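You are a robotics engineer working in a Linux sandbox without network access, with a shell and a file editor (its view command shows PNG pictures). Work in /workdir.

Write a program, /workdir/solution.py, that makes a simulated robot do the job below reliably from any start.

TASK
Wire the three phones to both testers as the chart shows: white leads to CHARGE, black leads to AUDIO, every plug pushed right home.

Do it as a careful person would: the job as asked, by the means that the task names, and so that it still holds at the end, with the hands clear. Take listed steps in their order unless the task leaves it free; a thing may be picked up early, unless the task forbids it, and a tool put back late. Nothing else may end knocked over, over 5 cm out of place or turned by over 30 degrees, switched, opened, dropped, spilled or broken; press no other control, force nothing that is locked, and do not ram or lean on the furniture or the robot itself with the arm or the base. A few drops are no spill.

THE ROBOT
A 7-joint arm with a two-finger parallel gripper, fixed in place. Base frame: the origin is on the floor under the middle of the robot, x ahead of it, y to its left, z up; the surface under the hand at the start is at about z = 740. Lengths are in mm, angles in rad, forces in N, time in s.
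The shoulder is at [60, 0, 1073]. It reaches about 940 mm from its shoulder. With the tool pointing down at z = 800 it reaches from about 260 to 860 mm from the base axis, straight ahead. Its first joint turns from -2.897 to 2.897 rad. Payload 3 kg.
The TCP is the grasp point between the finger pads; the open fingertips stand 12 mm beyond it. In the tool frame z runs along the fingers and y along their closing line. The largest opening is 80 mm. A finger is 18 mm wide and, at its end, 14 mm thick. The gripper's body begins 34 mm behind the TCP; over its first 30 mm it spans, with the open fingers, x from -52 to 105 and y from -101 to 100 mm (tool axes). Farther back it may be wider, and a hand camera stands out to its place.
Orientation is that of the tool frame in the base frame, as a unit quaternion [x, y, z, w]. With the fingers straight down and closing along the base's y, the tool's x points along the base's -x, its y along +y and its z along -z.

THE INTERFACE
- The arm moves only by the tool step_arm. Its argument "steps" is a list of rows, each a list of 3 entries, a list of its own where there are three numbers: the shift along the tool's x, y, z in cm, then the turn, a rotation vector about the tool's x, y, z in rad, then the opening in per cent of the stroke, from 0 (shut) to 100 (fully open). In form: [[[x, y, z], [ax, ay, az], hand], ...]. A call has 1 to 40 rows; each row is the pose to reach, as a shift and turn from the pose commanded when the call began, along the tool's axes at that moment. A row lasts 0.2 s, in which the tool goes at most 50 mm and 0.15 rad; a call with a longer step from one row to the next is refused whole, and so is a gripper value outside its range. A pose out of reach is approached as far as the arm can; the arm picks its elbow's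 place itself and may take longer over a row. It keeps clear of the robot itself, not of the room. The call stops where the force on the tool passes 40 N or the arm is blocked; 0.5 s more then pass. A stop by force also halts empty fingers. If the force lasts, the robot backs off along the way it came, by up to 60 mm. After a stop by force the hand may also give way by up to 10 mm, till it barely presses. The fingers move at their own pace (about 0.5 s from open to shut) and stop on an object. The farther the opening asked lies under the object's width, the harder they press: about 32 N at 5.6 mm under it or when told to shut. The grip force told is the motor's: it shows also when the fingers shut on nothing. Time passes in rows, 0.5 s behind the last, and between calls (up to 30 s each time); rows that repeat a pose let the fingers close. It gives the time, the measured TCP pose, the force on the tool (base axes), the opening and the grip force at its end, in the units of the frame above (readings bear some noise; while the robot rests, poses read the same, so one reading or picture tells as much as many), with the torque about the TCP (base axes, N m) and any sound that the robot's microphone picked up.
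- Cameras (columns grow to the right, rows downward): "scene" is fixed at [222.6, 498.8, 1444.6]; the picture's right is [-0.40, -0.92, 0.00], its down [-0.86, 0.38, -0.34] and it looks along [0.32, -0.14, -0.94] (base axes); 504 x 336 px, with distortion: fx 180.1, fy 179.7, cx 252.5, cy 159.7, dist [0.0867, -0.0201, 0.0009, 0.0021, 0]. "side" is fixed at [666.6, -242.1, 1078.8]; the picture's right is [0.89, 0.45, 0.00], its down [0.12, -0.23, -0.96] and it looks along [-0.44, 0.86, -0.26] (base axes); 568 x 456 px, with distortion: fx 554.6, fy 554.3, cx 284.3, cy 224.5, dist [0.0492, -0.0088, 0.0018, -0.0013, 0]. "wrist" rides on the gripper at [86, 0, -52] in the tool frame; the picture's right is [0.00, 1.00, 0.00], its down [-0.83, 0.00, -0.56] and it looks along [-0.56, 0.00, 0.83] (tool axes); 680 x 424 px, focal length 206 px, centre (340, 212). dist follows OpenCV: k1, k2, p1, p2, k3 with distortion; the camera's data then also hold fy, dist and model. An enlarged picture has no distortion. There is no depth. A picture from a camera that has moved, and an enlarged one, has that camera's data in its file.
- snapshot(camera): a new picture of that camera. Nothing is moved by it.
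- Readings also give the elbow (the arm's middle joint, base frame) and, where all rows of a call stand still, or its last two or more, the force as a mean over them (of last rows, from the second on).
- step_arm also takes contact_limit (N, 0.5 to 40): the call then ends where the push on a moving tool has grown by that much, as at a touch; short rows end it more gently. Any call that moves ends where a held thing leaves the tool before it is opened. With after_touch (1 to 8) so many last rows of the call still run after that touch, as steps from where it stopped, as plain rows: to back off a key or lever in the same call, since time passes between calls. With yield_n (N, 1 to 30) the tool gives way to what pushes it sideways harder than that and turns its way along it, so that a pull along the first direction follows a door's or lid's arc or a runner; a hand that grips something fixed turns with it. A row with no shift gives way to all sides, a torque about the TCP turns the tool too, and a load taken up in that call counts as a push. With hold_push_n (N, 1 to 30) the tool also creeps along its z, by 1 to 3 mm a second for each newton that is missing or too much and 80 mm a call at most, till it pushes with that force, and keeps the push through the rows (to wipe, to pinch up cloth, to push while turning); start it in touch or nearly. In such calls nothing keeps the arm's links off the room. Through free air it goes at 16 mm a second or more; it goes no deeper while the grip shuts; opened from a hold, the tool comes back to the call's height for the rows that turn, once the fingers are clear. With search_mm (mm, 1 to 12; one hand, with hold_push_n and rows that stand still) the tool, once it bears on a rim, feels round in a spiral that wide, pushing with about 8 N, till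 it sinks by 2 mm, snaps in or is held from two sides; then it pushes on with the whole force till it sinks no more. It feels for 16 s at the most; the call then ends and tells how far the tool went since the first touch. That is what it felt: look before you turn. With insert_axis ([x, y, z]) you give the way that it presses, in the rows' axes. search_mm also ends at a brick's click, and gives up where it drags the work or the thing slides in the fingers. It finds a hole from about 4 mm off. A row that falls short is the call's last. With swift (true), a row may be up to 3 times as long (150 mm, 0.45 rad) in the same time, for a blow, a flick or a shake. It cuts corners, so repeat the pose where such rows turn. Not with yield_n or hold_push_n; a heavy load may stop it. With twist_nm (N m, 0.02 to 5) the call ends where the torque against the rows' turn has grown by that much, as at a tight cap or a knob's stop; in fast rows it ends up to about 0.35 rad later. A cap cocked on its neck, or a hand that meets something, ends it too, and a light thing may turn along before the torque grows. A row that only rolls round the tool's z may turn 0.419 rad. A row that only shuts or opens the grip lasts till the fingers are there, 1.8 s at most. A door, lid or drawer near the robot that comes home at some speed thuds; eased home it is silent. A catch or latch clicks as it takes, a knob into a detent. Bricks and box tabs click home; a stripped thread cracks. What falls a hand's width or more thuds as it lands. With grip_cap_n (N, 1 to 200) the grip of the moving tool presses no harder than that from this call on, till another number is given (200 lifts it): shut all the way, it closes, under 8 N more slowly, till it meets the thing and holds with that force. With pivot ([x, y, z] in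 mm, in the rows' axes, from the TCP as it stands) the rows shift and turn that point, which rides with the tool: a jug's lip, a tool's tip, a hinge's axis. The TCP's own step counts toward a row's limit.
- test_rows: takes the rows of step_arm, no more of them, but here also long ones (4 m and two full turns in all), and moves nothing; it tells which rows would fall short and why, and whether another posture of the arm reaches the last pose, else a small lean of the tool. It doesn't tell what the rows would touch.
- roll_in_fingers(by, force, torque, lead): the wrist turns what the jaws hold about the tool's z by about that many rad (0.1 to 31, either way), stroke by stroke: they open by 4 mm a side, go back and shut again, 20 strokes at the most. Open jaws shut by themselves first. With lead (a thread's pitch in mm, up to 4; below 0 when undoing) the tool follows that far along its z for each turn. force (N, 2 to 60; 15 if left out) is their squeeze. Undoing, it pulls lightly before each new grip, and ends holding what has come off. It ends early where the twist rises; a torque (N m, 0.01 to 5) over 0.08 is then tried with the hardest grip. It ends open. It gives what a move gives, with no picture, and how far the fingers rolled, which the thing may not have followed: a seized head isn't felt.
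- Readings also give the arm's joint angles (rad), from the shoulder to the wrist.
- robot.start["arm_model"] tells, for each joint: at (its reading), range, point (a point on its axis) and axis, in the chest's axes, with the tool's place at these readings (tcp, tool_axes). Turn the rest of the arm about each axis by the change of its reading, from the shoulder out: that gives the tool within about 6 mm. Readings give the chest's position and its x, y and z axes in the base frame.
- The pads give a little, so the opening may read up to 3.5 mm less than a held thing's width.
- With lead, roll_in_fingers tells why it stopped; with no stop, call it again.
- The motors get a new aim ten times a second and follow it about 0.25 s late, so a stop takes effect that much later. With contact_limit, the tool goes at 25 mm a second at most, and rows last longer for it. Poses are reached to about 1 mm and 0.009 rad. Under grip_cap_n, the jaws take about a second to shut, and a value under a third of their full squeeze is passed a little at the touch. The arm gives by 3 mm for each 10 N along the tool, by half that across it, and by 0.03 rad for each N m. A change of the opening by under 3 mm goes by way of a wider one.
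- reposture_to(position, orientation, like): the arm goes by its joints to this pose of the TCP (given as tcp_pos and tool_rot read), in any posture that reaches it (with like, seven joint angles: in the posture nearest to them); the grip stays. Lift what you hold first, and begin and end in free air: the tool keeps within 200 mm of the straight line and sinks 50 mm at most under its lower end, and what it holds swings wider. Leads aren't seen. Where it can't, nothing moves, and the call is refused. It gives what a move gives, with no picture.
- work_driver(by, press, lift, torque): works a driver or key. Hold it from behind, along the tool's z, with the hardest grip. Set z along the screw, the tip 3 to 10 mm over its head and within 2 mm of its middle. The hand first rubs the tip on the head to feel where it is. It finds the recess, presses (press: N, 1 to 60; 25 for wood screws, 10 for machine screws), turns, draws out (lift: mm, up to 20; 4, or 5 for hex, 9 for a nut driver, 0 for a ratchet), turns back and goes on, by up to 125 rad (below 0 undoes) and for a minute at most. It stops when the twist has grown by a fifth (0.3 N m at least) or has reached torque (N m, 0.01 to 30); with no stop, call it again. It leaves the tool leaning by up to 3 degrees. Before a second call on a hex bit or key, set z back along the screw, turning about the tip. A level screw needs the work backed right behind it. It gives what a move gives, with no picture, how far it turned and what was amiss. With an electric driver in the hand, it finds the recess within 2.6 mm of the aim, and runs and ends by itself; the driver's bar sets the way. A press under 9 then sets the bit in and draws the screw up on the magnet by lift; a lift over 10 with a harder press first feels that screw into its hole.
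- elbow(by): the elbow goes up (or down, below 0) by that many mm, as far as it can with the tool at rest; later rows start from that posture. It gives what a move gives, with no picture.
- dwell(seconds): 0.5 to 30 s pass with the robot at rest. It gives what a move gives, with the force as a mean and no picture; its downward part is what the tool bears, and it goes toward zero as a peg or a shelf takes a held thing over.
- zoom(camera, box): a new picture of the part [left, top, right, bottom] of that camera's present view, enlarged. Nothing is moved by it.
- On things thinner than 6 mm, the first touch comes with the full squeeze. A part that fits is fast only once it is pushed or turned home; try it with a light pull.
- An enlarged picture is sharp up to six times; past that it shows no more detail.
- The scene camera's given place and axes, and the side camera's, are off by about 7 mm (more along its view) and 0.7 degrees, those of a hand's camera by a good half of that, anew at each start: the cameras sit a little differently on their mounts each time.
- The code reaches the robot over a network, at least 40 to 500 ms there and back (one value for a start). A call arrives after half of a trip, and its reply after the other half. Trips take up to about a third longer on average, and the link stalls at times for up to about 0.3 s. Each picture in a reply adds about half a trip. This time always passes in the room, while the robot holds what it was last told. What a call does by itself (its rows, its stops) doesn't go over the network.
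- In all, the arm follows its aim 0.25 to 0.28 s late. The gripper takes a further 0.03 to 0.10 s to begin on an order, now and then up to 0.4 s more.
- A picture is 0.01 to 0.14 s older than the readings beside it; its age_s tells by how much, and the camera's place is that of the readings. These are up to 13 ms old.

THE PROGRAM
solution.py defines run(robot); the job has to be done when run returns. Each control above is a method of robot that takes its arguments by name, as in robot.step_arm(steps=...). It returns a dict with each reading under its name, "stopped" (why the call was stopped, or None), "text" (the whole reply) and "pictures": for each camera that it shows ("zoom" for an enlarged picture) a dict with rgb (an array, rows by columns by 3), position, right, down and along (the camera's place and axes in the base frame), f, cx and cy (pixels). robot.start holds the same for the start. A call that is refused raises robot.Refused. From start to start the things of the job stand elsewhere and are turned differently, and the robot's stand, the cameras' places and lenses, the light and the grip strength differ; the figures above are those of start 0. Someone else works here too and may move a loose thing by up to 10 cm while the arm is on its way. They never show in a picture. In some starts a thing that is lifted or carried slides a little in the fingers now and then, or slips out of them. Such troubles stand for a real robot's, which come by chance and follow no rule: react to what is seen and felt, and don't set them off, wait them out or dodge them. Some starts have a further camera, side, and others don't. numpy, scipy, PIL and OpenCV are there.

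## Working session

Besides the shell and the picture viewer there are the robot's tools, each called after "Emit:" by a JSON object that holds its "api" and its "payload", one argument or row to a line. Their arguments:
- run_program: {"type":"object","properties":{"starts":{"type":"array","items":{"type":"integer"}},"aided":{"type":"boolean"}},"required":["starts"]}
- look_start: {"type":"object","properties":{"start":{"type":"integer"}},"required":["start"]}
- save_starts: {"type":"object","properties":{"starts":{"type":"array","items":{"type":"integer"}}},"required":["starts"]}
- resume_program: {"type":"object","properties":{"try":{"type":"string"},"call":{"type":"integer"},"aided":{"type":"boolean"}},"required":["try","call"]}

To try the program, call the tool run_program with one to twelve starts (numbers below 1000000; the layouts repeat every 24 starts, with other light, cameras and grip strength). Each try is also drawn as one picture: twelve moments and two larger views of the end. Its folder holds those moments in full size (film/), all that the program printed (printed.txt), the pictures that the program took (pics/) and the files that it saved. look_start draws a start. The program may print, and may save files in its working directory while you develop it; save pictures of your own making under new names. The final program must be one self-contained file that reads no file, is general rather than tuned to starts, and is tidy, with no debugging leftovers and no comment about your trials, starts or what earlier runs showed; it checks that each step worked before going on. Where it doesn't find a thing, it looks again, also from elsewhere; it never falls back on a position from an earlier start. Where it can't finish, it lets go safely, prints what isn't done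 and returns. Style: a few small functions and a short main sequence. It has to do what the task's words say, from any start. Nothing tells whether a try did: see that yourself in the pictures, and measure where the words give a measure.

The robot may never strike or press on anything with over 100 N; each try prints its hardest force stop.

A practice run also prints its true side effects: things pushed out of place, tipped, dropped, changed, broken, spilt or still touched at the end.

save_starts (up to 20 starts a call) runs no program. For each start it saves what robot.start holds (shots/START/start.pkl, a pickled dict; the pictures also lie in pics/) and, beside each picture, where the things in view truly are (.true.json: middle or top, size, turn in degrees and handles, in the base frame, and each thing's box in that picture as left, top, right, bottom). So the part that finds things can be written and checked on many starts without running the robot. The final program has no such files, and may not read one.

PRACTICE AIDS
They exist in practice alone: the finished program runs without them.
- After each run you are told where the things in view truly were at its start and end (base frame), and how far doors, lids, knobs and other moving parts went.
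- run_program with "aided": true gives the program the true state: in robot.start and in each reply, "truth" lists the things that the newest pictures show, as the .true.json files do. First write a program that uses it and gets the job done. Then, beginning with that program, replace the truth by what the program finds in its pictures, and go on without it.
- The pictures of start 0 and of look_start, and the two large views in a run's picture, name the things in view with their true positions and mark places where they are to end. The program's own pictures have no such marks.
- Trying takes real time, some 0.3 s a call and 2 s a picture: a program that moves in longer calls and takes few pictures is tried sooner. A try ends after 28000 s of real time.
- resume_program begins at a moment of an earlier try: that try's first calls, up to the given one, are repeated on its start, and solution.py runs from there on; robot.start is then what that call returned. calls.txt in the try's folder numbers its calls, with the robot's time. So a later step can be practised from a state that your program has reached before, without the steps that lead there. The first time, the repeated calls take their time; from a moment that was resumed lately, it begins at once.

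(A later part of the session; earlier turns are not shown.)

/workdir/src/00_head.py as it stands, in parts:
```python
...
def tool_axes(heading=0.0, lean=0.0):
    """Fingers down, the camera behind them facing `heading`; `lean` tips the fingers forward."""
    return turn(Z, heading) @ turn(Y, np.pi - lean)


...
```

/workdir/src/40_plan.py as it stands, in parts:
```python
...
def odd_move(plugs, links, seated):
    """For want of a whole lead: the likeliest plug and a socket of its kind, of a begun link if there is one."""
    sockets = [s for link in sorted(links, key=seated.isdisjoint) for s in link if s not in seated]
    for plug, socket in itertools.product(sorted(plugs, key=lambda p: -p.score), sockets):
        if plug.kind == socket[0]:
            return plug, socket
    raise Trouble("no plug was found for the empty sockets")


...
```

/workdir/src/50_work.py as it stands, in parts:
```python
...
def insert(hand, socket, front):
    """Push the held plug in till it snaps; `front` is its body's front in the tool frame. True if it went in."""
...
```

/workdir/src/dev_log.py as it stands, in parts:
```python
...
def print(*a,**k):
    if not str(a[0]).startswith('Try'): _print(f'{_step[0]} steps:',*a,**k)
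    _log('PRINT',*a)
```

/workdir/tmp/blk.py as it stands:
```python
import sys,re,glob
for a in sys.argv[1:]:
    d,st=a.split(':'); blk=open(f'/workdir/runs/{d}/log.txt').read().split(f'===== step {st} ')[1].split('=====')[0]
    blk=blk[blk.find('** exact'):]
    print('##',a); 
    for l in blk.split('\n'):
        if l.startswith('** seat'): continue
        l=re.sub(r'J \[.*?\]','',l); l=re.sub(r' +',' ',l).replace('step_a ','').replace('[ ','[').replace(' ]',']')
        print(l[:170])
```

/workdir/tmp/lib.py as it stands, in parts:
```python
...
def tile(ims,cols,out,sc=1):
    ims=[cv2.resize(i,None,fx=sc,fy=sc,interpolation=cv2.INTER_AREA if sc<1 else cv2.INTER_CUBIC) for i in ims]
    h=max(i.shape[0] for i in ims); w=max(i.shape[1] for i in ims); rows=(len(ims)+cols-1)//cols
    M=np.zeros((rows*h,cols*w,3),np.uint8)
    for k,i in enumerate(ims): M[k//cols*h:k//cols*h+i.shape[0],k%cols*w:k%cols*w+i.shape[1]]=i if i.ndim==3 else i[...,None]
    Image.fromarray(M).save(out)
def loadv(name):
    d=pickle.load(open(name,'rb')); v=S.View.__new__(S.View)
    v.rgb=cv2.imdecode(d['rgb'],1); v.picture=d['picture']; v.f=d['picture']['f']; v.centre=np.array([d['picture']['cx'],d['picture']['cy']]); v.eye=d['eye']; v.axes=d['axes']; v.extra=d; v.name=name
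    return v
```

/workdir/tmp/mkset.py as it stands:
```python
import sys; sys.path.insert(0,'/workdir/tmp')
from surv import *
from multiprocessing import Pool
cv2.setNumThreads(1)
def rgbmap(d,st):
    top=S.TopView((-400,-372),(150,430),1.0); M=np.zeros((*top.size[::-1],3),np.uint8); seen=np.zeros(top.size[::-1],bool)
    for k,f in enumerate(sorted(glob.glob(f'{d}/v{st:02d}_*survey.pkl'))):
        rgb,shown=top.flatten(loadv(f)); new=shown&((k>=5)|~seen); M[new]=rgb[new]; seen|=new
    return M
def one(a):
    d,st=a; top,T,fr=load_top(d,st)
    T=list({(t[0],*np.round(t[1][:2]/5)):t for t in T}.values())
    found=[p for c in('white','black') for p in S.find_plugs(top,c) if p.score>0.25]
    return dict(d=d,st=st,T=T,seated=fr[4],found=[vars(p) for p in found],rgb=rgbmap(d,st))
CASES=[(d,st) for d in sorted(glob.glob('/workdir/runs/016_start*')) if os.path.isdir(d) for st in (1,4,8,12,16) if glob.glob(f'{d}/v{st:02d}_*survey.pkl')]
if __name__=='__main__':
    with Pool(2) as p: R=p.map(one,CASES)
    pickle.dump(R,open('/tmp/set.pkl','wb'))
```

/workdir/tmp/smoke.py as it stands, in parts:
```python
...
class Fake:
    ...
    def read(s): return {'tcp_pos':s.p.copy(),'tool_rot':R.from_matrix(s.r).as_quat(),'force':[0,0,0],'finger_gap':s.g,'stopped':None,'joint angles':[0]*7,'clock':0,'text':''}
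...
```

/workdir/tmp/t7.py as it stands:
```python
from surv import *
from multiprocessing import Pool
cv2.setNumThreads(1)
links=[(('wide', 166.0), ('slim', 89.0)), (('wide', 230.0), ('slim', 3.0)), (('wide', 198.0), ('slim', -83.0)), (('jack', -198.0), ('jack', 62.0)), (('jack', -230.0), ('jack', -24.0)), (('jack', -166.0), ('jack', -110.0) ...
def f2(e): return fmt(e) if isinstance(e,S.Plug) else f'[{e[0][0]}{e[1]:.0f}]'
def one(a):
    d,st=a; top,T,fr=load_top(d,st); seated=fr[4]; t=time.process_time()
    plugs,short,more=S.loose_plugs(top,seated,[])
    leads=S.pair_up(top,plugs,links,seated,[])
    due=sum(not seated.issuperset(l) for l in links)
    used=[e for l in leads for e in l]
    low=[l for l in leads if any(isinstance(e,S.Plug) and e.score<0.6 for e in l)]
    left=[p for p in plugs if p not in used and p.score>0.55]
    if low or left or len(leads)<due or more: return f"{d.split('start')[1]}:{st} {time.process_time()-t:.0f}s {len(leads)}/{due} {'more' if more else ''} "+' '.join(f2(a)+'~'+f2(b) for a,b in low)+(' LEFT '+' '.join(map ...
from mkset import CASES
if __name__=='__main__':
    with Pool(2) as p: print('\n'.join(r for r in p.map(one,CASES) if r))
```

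```bash
cd /workdir/tmp; python steps.py '021_start*' | sed 's/(1[0-9] seats)//; s/the fingers //g; s/ was found for the empty sock//' | cut -c1-150
```

```text
##### 021_start25 15 steps ['PRINT All twelve plugs are home.']
6 j(-67,-50,-30|96)>[j-198] x97 S S 
10 DRAW [s3] POP S 
11 [s3]1.1 PUSH w(-147,164,69|88)>[w230] x95 sk-0.60 e-20,12 c5 S S S pushed False False  !the plug did not go in 
14 DRAW [j-24] POP S 
##### 021_start28 15 steps ['PRINT All twelve plugs are home.']
10 DRAW [j-230] POP 
11 j(-79,-81,4|98)>[j-24] x98@z7.0 e8,12  S S (9 seats)
13 DRAW [w198] POP 
14 [w230]1.2 PUSH [w166]1.0 s(-121,204,45|62)>[s-83] x96 CABLE sk-0.15 e28,-8 c1 
15 s(-104,170,34|90)>[s-83] x96 sk0.60 e-28,24 c26 S [w166]1.2 PUSH 
##### 021_start29 19 steps ['PRINT All twelve plugs are home.']
10 DRAW [s3] POP 
12 j(69,-323,-11|99)>[j-198] x96 CABLE  
13 j(-41,-287,15|67)>[j-198] ODD x98 sk0.60 c2 S S 
14 DRAW [j-198] POP S 
15 j(-117,-203,-47|56)>[j62] x61 sk0.30 e-24,-4  POP !the lead is caught, or has slipped o 
16 [w230]0.9 [j62]None [j62]None [j62]None [j-230]None [j-230]None [j-230]None j(-116,-168,-6|68)>[j62] x79 sk-0.60 e-24,-4 c10 !came down on somethin
17 j(-14,-240,-32|62)>[j-230] x71 CABLE sk0.15 e-8,-28  
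19 j(-100,-292,-86|53)>[j-230] x85 sk-0.15  S S 
##### 021_start31 17 steps ['PRINT All twelve plugs are home.']
9 j(-28,-142,41|76)>[j-110] x95 CABLE sk-0.30  
10 j(33,-285,19|92)>[j-166] x97 CABLE  
12 DRAW [j-166] POP 
14 j(43,-328,-6|98)>[j-198] ODD x94 CABLE sk0.30  
15 j(-56,-251,52|78)>[j-198] ODD x98 
16 DRAW [j-198] POP 
17 j(-55,-127,-23|56)>[j62] x80@z8.5 sk-0.15 e-16,-20 c6 S S S (23 seats)
##### 021_start32 16 steps ['PRINT All twelve plugs are home.']
10 DRAW [j-110] POP 
12 j(24,-281,-15|100)>[j-198] x97 CABLE  
14 DRAW [j62] POP S 
15 j(-183,34,-77|97)>[j-198] x85 PLUG sk-0.60 c6 
##### 021_start36 34 steps ["PRINT Not done: these sockets are still empty: [('wide', 198.0), ('slim', -83.0)]"]
10 DRAW [j-24] POP S 
12 w(-84,150,11|75)>[w198] x99 CABLE sk-0.15 e32,20  
13 s(-111,62,-58|99)>[s-83] ODD x78@z9.2 sk-0.45 e24,0 c71 S S S pushed True False  [s-83]None [s-83]None [s-83]None 
14 s(-85,39,39|62)>[s-83] ODD x84@z10.1 CABLE sk0.90 e-24,-12 c4 POP !the lead is caught, or has slipped o 
15 [s89]None [s89]None [s89]None [s-83]None [s-83]None [s-83]None s(-27,88,15|100)>[s89] x100 CABLE  
16 DRAW [w166] POP S 
17 [s89]None [s89]None [s89]None [s-83]None [s-83]None [s-83]None s(-145,62,-41|37)>[s89] x25 
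18 [s89]None [s89]None [s89]None [s-83]None [s-83]None [s-83]None s(-121,36,-32|63)>[s89] x73 sk-0.60 e-28,4 c23 S 
19 s(-65,-25,-69|91)>[s-83] ODD x75@z13.6 PLUG sk-0.30 e-8,-8 c2 !shut to 0.2 mm 
20 s(-64,-25,-54|97)>[s-83] ODD x85@z6.5 CABLE e-4,-8 c1 !the lead is caught, or has slipped o 
21 s(-70,-19,-120|50)>[s-83] ODD x30 
22 s(-68,-13,-116|75)>[s-83] ODD x26@z9.8 
23 [s3]2.4 PUSH [s-83]None [s-83]None [s-83]None w(-52,62,-172|63)>[w198] ODD x74@z6.9 PLUG sk0.15 e-32,0  !shut to 13.3 mm 
24 s(-66,-27,-116|87)>[s-83] ODD x35 
25 w(-24,72,32|49)>[w198] ODD x44@z7.7 
26 [s-83]None [s-83]None [s-83]None s(-68,-27,-129|64)>[s-83] ODD x32 
27 s(-66,-26,-116|85)>[s-83] ODD x34 
28 w(-21,73,32|50)>[w198] ODD x38@z10.0 
29 s(-68,-27,-129|59)>[s-83] ODD x34 
30 [s-83]None [s-83]None [s-83]None s(-156,378,6|36)>[s-83] ODD x0@z35.7 
31 s(-65,-24,-107|97)>[s-83] ODD x57 PLUG sk-0.60 e-4,-20 c100 !shut to 5.9 mm 
32 s(-63,-23,-120|69)>[s-83] ODD x35@z7.9 
33 s(-62,-19,-112|90)>[s-83] ODD x52@z6.9 CABLE sk-1.05 e-24,20 c17 !came down on something 
34 w(-49,55,-157|81)>[w198] ODD x60@z15.0 
##### 021_start38 15 steps ['PRINT All twelve plugs are home.']
10 DRAW [s3] POP 
12 j(57,-331,-34|97)>[j-198] x98 CABLE  
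13 j(-66,-296,-60|89)>[j-198] x93@z7.0 sk0.45  S S 
14 DRAW [j-198] POP 
15 [w230]1.0 j(-76,-236,19|67)>[j62] x96 e-4,-8  [w230]1.0 (23 seats)
##### 021_start43 24 steps ['PRINT All twelve plugs are home.']
3 s(-34,154,-22|99)>[s89] x100 e0,-8 c95 !came down on something 
4 s(-33,155,-19|98)>[s89] x100 CABLE sk0.75 e-12,-20  POP !the lead is caught, or has slipped o 
5 EXTRA [w230]9.9 PUSH [w230]9.9 PUSH [w230]9.9 PUSH [w230]9.9 j(-81,-130,-11|88)>[j-110] x96 (5 seats)
6 EXTRA [w230]9.9 PUSH [w230]9.9 PUSH [w230]9.9 PUSH [w230]9.9 j(-68,-174,9|81)>[j-166] x97 (6 seats)
7 EXTRA [w230]9.9 PUSH [w230]9.9 PUSH [w230]9.9 PUSH [w230]9.9 j(-75,-226,-4|75)>[j62] x89 (7 seats)
8 EXTRA [w230]9.9 PUSH [w230]9.9 PUSH [w230]9.9 PUSH [w230]9.9 j(-84,-266,-60|87)>[j-198] x92 sk0.30  S S S (8 seats)
10 EXTRA [w230]9.9 PUSH [w230]9.9 PUSH [w230]9.9 PUSH [w230]9.9 j(-82,-67,49|91)>[j-24] x97 
11 EXTRA [w230]9.9 PUSH [w230]9.9 PUSH [w230]9.9 PUSH [w230]9.9 s(-50,180,6|65)>[s-83] x89 CABLE sk-0.15 e-8,-12  
12 s(-57,176,17|73)>[s89] x100 sk0.60 e8,-12 c24 !shut to 1.5 mm 
13 s(-54,183,34|65)>[s-83] x87 CABLE sk0.15 c7 
14 EXTRA [w230]None [w230]None [w230]None w(-12,175,52|75)>[w230] x100 CABLE sk-0.15 e8,-20 c2 
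15 DRAW [s3] POP 
16 [w230]None [w230]None [w230]None w(-134,-43,15|95)>[w230] x90 sk-0.60 e0,-4 c53 S S S pushed False False  !the plug did not go in 
19 DRAW [s-83] POP S 
22 DRAW [w166] POP 
##### 021_start45 14 steps ['PRINT All twelve plugs are home.']
3 j(-107,-50,-11|96)>[j-24] x95 S S 
10 DRAW [w166] POP 
13 DRAW [j-198] POP 
14 j(-135,-202,-28|89)>[j62] x90 e-4,-12 c11 S S (23 seats)
##### 021_start46 34 steps ["PRINT Not done: these sockets are still empty: [('jack', -24.0)]"]
7 w(70,332,26|77)>[w198] x100 CABLE e-4,-4  
8 w(-27,305,-19|60)>[w198] x92 CABLE e8,20 c1 !shut to 0.0 mm 
9 w(-26,305,-23|61)>[w198] x96 CABLE e12,-4  
12 w(-49,281,-41|62)>[w198] x97 sk0.45 e-8,-8 c3 !shut to 20.5 mm 
13 s(-27,291,-15|79)>[s-83] x99 CABLE sk-0.15 e16,12  
14 s(-46,322,-4|85)>[s-83] x99 sk0.45 e0,8 c11 !shut to 0.1 mm 
16 DRAW [w198] POP 
17 [w166]0.9 s(-101,187,19|87)>[s-83] x86 sk0.30 e-24,20 c2 S (9 seats)
19 DRAW [j-198] POP 
20 [w230]0.9 [w166]1.4 PUSH j(-111,-226,-52|48)>[j62] x79 sk-0.60 e-20,12 c19 STOP !came down on something 
21 j(-104,-209,-52|38)>[j62] x59 sk0.30 e16,24 c8 !the lead is caught, or has slipped o 
22 STOP POP STOP POP [w230]1.0 [s-83]1.1 PUSH [s-83]1.4 PUSH [j62]None [j62]None [j62]None [j-24]None [j-24]None [j-24]None [j-230]None [j-230]None [j
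23 j(-44,61,109|74)>[j-230] ODD x78@z10.6 !the plug cannot be reached 
24 j(-42,57,112|69)>[j-230] ODD x76@z9.2 !the plug cannot be reached 
25 [w230]1.0 [s3]None [s3]None [s3]None [j-24]None [j-24]None [j-24]None [j-230]None [j-230]None [j-230]None j(-42,53,108|83)>[j-230] ODD x75@z9.1 !th
27 DRAW [w230] POP POP 
28 [s3]None [s3]None [s3]None [j62]13.7 PUSH [j62]14.5 PUSH [j62]14.9 PUSH [j62]14.7 [j-24]None [j-24]None [j-24]None [j-230]None [j-230]None [j-230]N
29 j(-114,102,84|66)>[j-230] ODD x67 sk-0.15 e0,28  POP !the lead is caught, or has slipped o 
30 EXTRA [s89]None [s89]None [s89]None [j-24]None [j-24]None [j-24]None [j-230]None [j-230]None [j-230]None s(-80,104,97|87)>[s89] x100 e4,-4  S 
31 j(-111,116,49|93)>[j-230] ODD x93@z6.5 e4,16 c4 S S 
32 !no plug 
33 j(-38,66,-152|41)>[j-24] ODD x35@z9.2 
34 [s89]1.6 PUSH [j-24]None [j-24]None [j-24]None j(-71,-45,-123|27)>[j-24] ODD x16@z30.7 
##### 021_start55 15 steps ['PRINT All twelve plugs are home.']
9 j(-26,-143,39|87)>[j-110] x96 CABLE sk-0.45 e-8,20  !shut to 7.7 mm 
11 DRAW [j-166] POP 
12 [w198]0.9 [j-166]14.9 PUSH j(-102,-236,-49|81)>[j-110] x90 
13 j(-48,-173,11|53)>[j-198] ODD x57 sk0.15 e-4,-12  STOP S S 
14 DRAW [j-198] THUD POP 
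15 [w198]0.9 j(-86,-63,146|45)>[j62] ODD x54 sk-0.45 e0,40  [w198]1.0 (23 seats)
##### 021_start62 17 steps ['PRINT All twelve plugs are home.']
3 j(-64,-117,-28|93)>[j-110] x79@z7.1 S S 
10 DRAW [s3] POP S 
11 [s3]1.2 PUSH w(-93,191,52|57)>[w230] x81 e-20,8 c1 !came down on something 
13 j(56,-331,-32|95)>[j-198] x95 CABLE  
14 j(30,-261,-11|86)>[j-198] ODD x53 CABLE e-8,-20  
15 j(-92,-306,-30|85)>[j-198] ODD x91 
16 DRAW [j-198] POP 
17 j(-165,-155,-45|38)>[j62] ODD x69@z8.5 e0,-4 c19 (23 seats)
```

```bash
cd /workdir/tmp && cat sv2.py | head -30; python sv2.py 021 29:14 29:15 46:19 46:20 55:14 55:15 25:10 25:11 45:13 45:14
```

```text
from t7 import *
from mkset import rgbmap
def draw(a):
    d,st=a; top,T,fr=load_top(d,st); seated=fr[4]; M=rgbmap(d,st)
    plugs,short,more=S.loose_plugs(top,seated,[])
    M=np.ascontiguousarray(M.transpose(1,0,2)[::-1,::-1]); px=lambda p:(int(429-p[1]),int(149-p[0]))
    for p in plugs:
        cv2.arrowedLine(M,px(p.behind(-14)),px(p.behind(-30)),(255,0,0),1,tipLength=0.4); cv2.putText(M,f'{p.kind[0]}{p.score*100:.0f}',px(p.behind(-34)),0,0.4,(0,0,255),1)
    for n,c,h,t in T: cv2.circle(M,px(c),2,(0,255,0),-1)
    cv2.putText(M,f"{d.split('start')[1]}:{st} "+' '.join(map(f2,seated)),(5,80),0,0.45,(255,255,255),1)
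    return M[60:490]
if __name__=='__main__':
    C=[(f'/workdir/runs/{sys.argv[1]}_start'+a.split(':')[0],int(a.split(':')[1])) for a in sys.argv[2:]]
    with Pool(2) as p: tile(p.map(draw,C),2,'/tmp/a.png')
```

View /tmp/a.png

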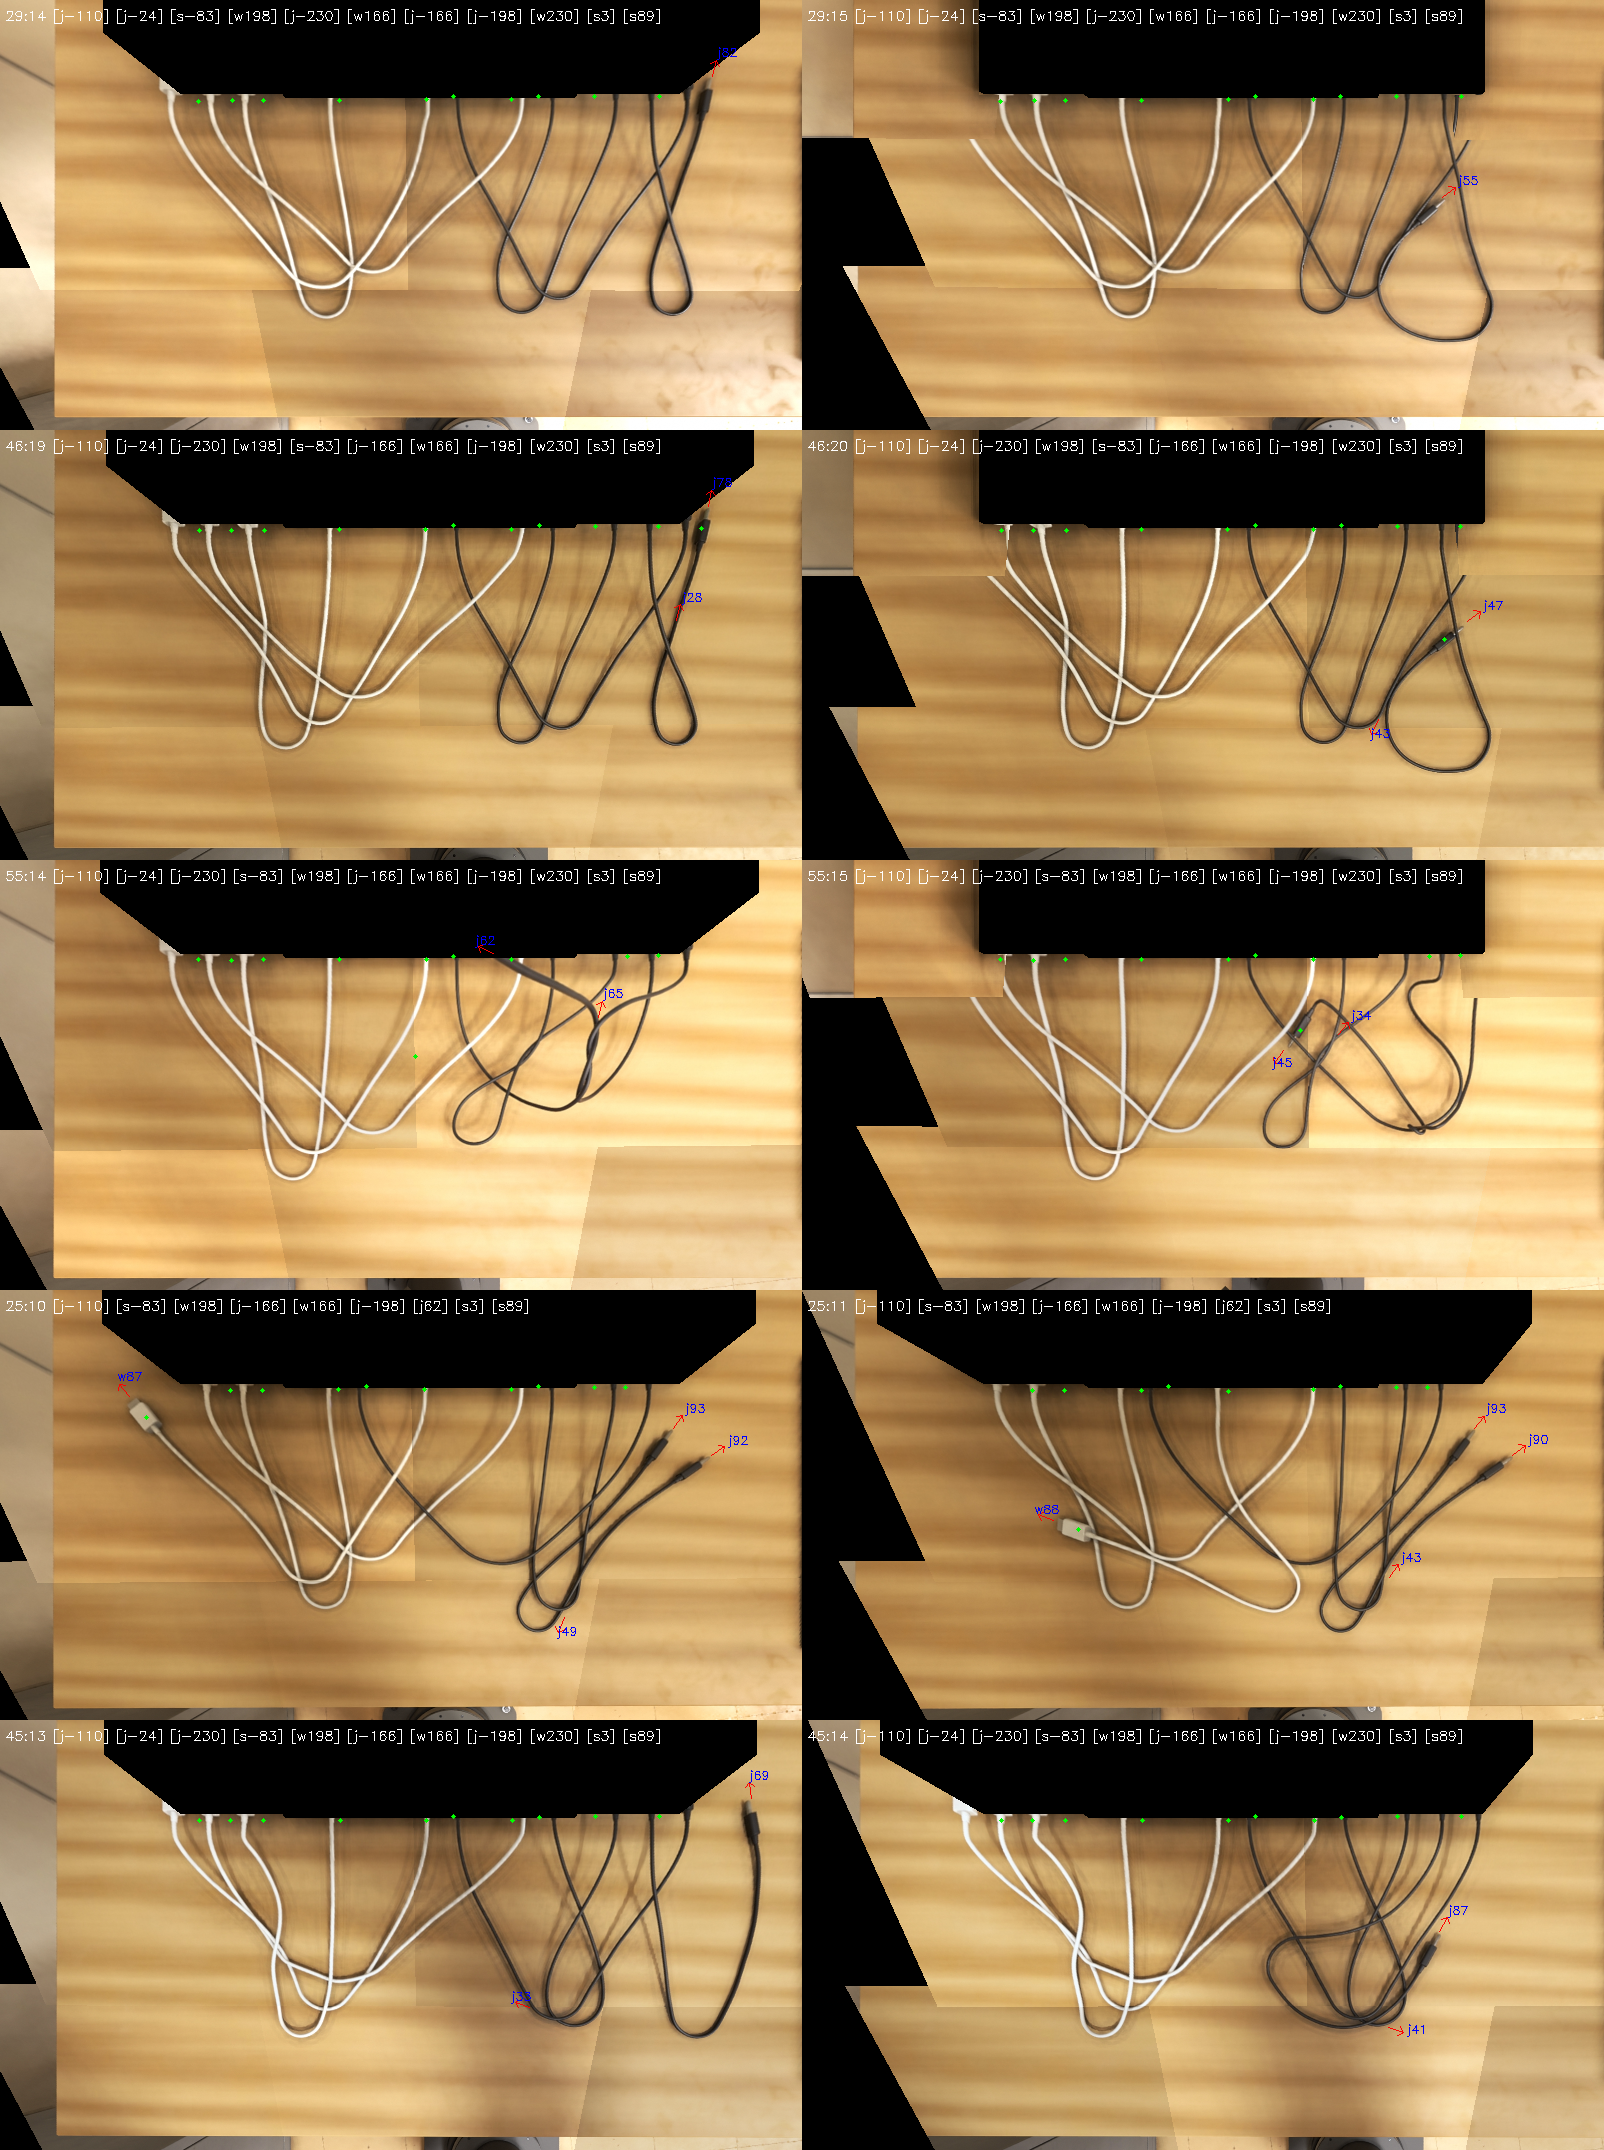

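```bash
cd /workdir/tmp && f() { python blk.py $1 | grep -v TEXT.*stopped.in.row | sed 's/stopped in row//; s/the force on the tool passed its limit at//; s/(the readings.*//' | cut -c1-130; }; f 021_start46:20 | tail -22; f 021_start46:21 | tail -22; python - <<'E'
blk=open('/workdir/runs/021_start46/log.txt').read().split('===== step 22 ')[1].split('\n')
import re
print('\n'.join(re.sub(r'J \[.*?\]','',l)[:170] for l in blk[:14]))
E
f 021_start29:15 | tail -22; f 021_start43:4 | tail -18
```

```text
## 021_start46:20
** exact 0.7s j(-116,-220,-51|79) [-115.6 -220.] z 4.9 p 0 TRUE black front [-115.1 -219.8] z4.0 h-51 tilt90
** hold 0.4s SQUARE [-124. -209. 13.] h-85 lean 0.0 skew -0.60 w22.0 entry [-20. 12.] clutter 19
692 t1396 n13 pos [-141.9 -197. 68.4] h-85 F [-0.2 0.5 0.] gap 0.0 
693 t1400 n10 contact=8 pos [-124. -208.1 26.1] h-85 F [0.6 0.1 0.] gap 0.0 
694 t1401 n3 pos [-124.2 -208.2 26.1] h-85 F [0.2 0.1 -0.2] gap 29.0 
695 t1403 n3 pos [-124.6 -209.1 24.1] h-85 F [0.1 0.2 -0.] gap 29.0 
696 t1404 n6 contact=3 pos [-124.1 -209.1 20.2] h-85 F [0.1 -0.1 0.9] gap 29.0 touch 
697 t1406 n3 pos [-123.1 -209.4 23.3] h-85 F [-0.2 0.1 0.5] gap 38.0 
698 t1407 n3 pos [-124.8 -209.4 23.2] h-85 F [0.1 -0.1 -0.1] gap 38.0 
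699 t1409 n6 contact=3 pos [-124.8 -209.4 20.3] h-85 F [0.5 -0.6 -0.5] gap 38.0 STOP  3:  40 N 
700 t1410 n3 pos [-124.8 -209.5 22.8] h-85 F [0.2 -0.1 0.] gap 46.7 
701 t1412 n6 contact=3 pos [-124.4 -209.4 20.5] h-85 F [-0.9 0.4 -0.4] gap 46.7 touch 
!! pinch: the fingers came down on something
PRINT Trying again: the fingers came down on something
702 t1413 n3 pos [-130.4 -209.9 35.7] h-85 F [0.1 -0. 0.1] gap 46.7 
703 t1415 n1 pos [-130.4 -209.8 35.6] h-85 F [-0.1 -0.2 -0.1] gap 34.9 
704 t1418 n7 contact=6 pos [-130.9 -209.5 100.] h-85 F [-0.2 -0.4 -0.9] gap 34.9 

## 021_start46:21
** exact 0.6s j(-98,-213,-45|59) [-98.2 -212.6] z 6.4 p 0 TRUE black front [-98.3 -213.] z4.0 h-46 tilt88
** hold 0.3s SQUARE [-108. -203. 14.] h-28 lean 0.0 skew 0.30 w13.9 entry [16. 24.] clutter 8
719 t1448 n6 pos [-92.5 -176.8 63.8] h-28 F [-0.5 0.6 -0.3] gap 0.3 
720 t1452 n11 contact=8 pos [-108.2 -203. 24.1] h-28 F [-0.6 0.7 0.8] gap 0.3 
721 t1454 n3 pos [-108.2 -202.9 24.2] h-28 F [0.1 0.2 0.] gap 21.2 
722 t1456 n6 contact=3 pos [-108.6 -203.3 13.5] h-28 F [-0.7 -0.1 0.6] gap 21.2 
723 t1457 n1 pos [-108.6 -203.3 13.5] h-28 F [0.3 0.3 0.] gap 21.2 
724 t1459 n5 pos [-108. -203.7 15.6] h-28 F [-0.5 -0.1 4.4] gap 7.1 
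** gripped gap 7.1 above 2.1 TRUE black front [-94. -211.] z5.0 h-28 tilt94
726 t1460 n2 pos [-108.4 -202.5 23.8] h-28 F [1. 0.3 0.2] gap 7.1 
727 t1474 n20 contact=8 pos [-63.1 29.7 70.5] h-4 F [0.1 -0.5 0.] gap 7.1 touch 
728 t1477 n12 pos [-92.7 -180.9 73.3] h-27 F [-0.5 -0.5 0.4] gap 7.1 
729 t1481 n15 contact=3 pos [-91.8 -179.9 20.3] h-27 F [0.4 0.1 0.6] gap 7.1 
!! carry: the lead is caught, or has slipped out
!! plug_in: the lead is caught, or has slipped out
PRINT Trying again: the lead is caught, or has slipped out
730 t1482 n3 pos [-91.9 -179.6 20.2] h-27 F [-0.2 0.1 -0.2] gap 11.7 
731 t1484 n3 pos [-98. -180.1 35.6] h-27 F [0.8 -0.9 0.2] gap 11.7 
732 t1485 n1 pos [-98. -180.1 35.6] h-27 F [-0.1 -0. -0.2] gap 34.6 
733 t1489 n7 contact=6 pos [-97.1 -178.1 101.1] h-27 F [-0.4 0.3 0.1] gap 34.6 

call 733 seated [w230] [w198] [w166] [s89] [s3] [s-83] [j-24] [j-110] [j-166] [j-198] [j-230] y 0
734 t1491 step_a n8  pos [-121.   -44.2  196.5] h-6 F [ 1.6  0.2 -1.7] gap 0.1  STOP stopped in row 6: the force on the tool passed its limit at 50 N (the readings are fr
   TEXT heard: pop | stops so far: 2, the hardest at 50 N | stopped in row 6: the force on the tool passed its limit at 50 N (the readings are from after the stop); the c
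735 t1492 step_a n1  pos [-120.6  -46.3  198.8] h-7 F [ 0.7 -0.  -2.6] gap 0.1   
736 t1494 repost n0 like=[-0.5  0.2  0.   2.2  0.   0.8  0.3] pos [-129.4   -2.7  223.8] h-1 F [ 14.4  -4.3 -24. ] gap 0.1   
737 t1495 step_a n3  pos [-130.4   -1.   228.7] h0 F [ 17.6  -6.2 -28.7] gap 0.1   
** survey 2.0s j(-71,-168,17|70) j(-8,-60,17|35) 
743 t1502 step_a n10  pos [-41.1 109.6 198.7] h-0 F [  0.6 -11.8 -11.5] gap 0.1  STOP stopped in row 6: the force on the tool passed its limit at 42 N (the readings are f
744 t1503 step_a n1  pos [-41.  109.3 200. ] h-0 F [  0.4 -12.9 -12.3] gap 0.1   
745 t1504 repost n0 like=[-0.3  0.2  0.   2.2  0.   0.8  0.5] pos [ 32.1 230.5 196.8] h0 F [-0.4 -0.5 -0.9] gap 0.1   
   TEXT heard: pop | stops so far: 3, the hardest at 50 N
746 t1506 step_a n3  pos [ 33.5 229.8 195.5] h0 F [-0.   0.2 -0.1] gap 0.1   
** seat [w230] 1.0  TRUE wide front [ -0.4 230.2] z35.0 h2 tilt90
748 t1508 step_a n4  pos [ 57.8 195.5 182.6] h-0 F [-0.2 -0.1 -0.2] gap 0.1   
** hold 0.4s SQUARE [-127. -192. 14.] h-32 lean 0.0 skew 0.30 w13.9 entry [-24. -4.] clutter 0
545 t992 n6 pos [-150.2 -196. 65.7] h-32 F [-0.3 -0.3 -0.5] gap 0.0 
546 t996 n11 contact=8 pos [-127. -192.8 23.] h-32 F [0.3 0. 0.2] gap 0.0 
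547 t997 n3 pos [-126.9 -192.8 23.1] h-32 F [0.1 0. 0.1] gap 21.1 
548 t998 n3 pos [-126.6 -191.3 24.1] h-32 F [-0.4 0. -0.4] gap 21.1 
549 t1000 n6 contact=3 pos [-126.1 -191.6 13.5] h-32 F [-0.4 0.4 -0.6] gap 21.1 
550 t1001 n1 pos [-126.2 -191.7 13.6] h-32 F [-0.3 -0. 0.2] gap 21.1 
551 t1008 n5 pos [-125.4 -191.3 14.5] h-32 F [-0. 0. 2.] gap 8.2 
** gripped gap 8.2 above 1.0 
553 t1009 n2 pos [-126.3 -191.5 23.3] h-32 F [0.8 -0.1 0.7] gap 8.2 
554 t1010 n20 contact=8 pos [-134.6 -194.5 25.7] h-33 F [4.3 -1.1 0.6] gap 8.2 touch 
555 t1012 n2 pos [-153.2 -194.5 23.9] h-32 F [-0.7 0.1 0.2] gap 8.2 
 TEXT heard: pop
556 t1013 n5 contact=3 pos [-152.7 -194.7 15.7] h-32 F [0.2 -0.5 -1.2] gap 8.2 
!! carry: the lead is caught, or has slipped out
!! plug_in: the lead is caught, or has slipped out
PRINT Trying again: the lead is caught, or has slipped out
557 t1015 n3 pos [-152.7 -194.8 15.8] h-32 F [0.3 -0. -0.1] gap 12.4 
558 t1016 n3 pos [-157.4 -193.3 32.1] h-32 F [-0.8 0.2 -1.] gap 12.4 
559 t1017 n1 pos [-157.4 -193.3 32.1] h-32 F [0.2 -0.3 -0.] gap 35.2 
560 t1020 n7 contact=6 pos [-158.6 -194.4 97.9] h-32 F [-0.6 -0.1 -0.2] gap 35.2 

122 t206 n3 pos [-144.6 166.4 22.3] h62 F [0.1 -0. -0.] gap 27.8 
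123 t207 n8 contact=3 pos [-144.6 166.8 15.3] h62 F [-0.1 -0.9 0.8] gap 27.8 touch 
124 t208 n1 pos [-144.6 166.8 15.4] h62 F [-0.8 -0.1 1.2] gap 27.8 
125 t210 n5 pos [-144.4 166.9 15.5] h62 F [0.8 0.5 0.4] gap 3.0 
** gripped gap 3.0 above 3.0 
** set_aside s(-56,234,25|100)
127 t212 n2 pos [-145. 166.7 24.9] h62 F [1. 0.1 0.1] gap 3.0 
128 t214 n11 contact=8 pos [-151.5 154.4 25.8] h62 F [0.2 0.4 0.1] gap 3.0 touch 
129 t215 n2 pos [-157.1 146.6 25.6] h62 F [0.2 -0.4 0.1] gap 3.0 
130 t216 n5 contact=3 pos [-156.9 146.4 19.7] h62 F [0.4 0.6 -0.8] gap 3.0 
!! carry: the lead is caught, or has slipped out
!! set_aside: the lead is caught, or has slipped out
PRINT Trying again: the lead is caught, or has slipped out
131 t218 n3 pos [-156.9 146.4 19.7] h62 F [-0.2 -0.1 -0.2] gap 7.9 
132 t219 n3 pos [-161.9 146.9 35.9] h62 F [-0.1 -0.1 -0.2] gap 7.9 
133 t220 n1 pos [-161.9 146.9 35.8] h62 F [0.3 0.2 -0.1] gap 35.0 
134 t223 n7 contact=6 pos [-161.5 147. 99.4] h62 F [0.5 -0.2 -0.2] gap 35.0 
```

```bash
cd /workdir/tmp && cat > gv.py <<'E'
import sys; sys.path.insert(0,'/workdir/tmp')
from lib import *
ims=[]
for a in sys.argv[1:]:
    d,st,tag=a.split(':')[:3]; fs=sorted(glob.glob(f'/workdir/runs/{d}/v{int(st):02d}_*{tag}.pkl'))
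    for f in fs[:int(a.split(':')[3]) if a.count(':')>2 else 1]:
        im=loadv(f).rgb.copy(); cv2.putText(im,a,(5,20),0,0.6,(255,0,255),2); ims.append(im)
tile(ims,3,'/tmp/a.png',0.7)
E
python gv.py 021_start46:20:hover 021_start46:21:hover 021_start46:21:grip 021_start29:15:hover 021_start29:15:grip 021_start43:3:hover 021_start43:4:grip 021_start43:5:seat 021_start36:12:hover 021_start36:13:hover 021_start36:13:held 021_start36:14:hover
```

```text
(no output)
```

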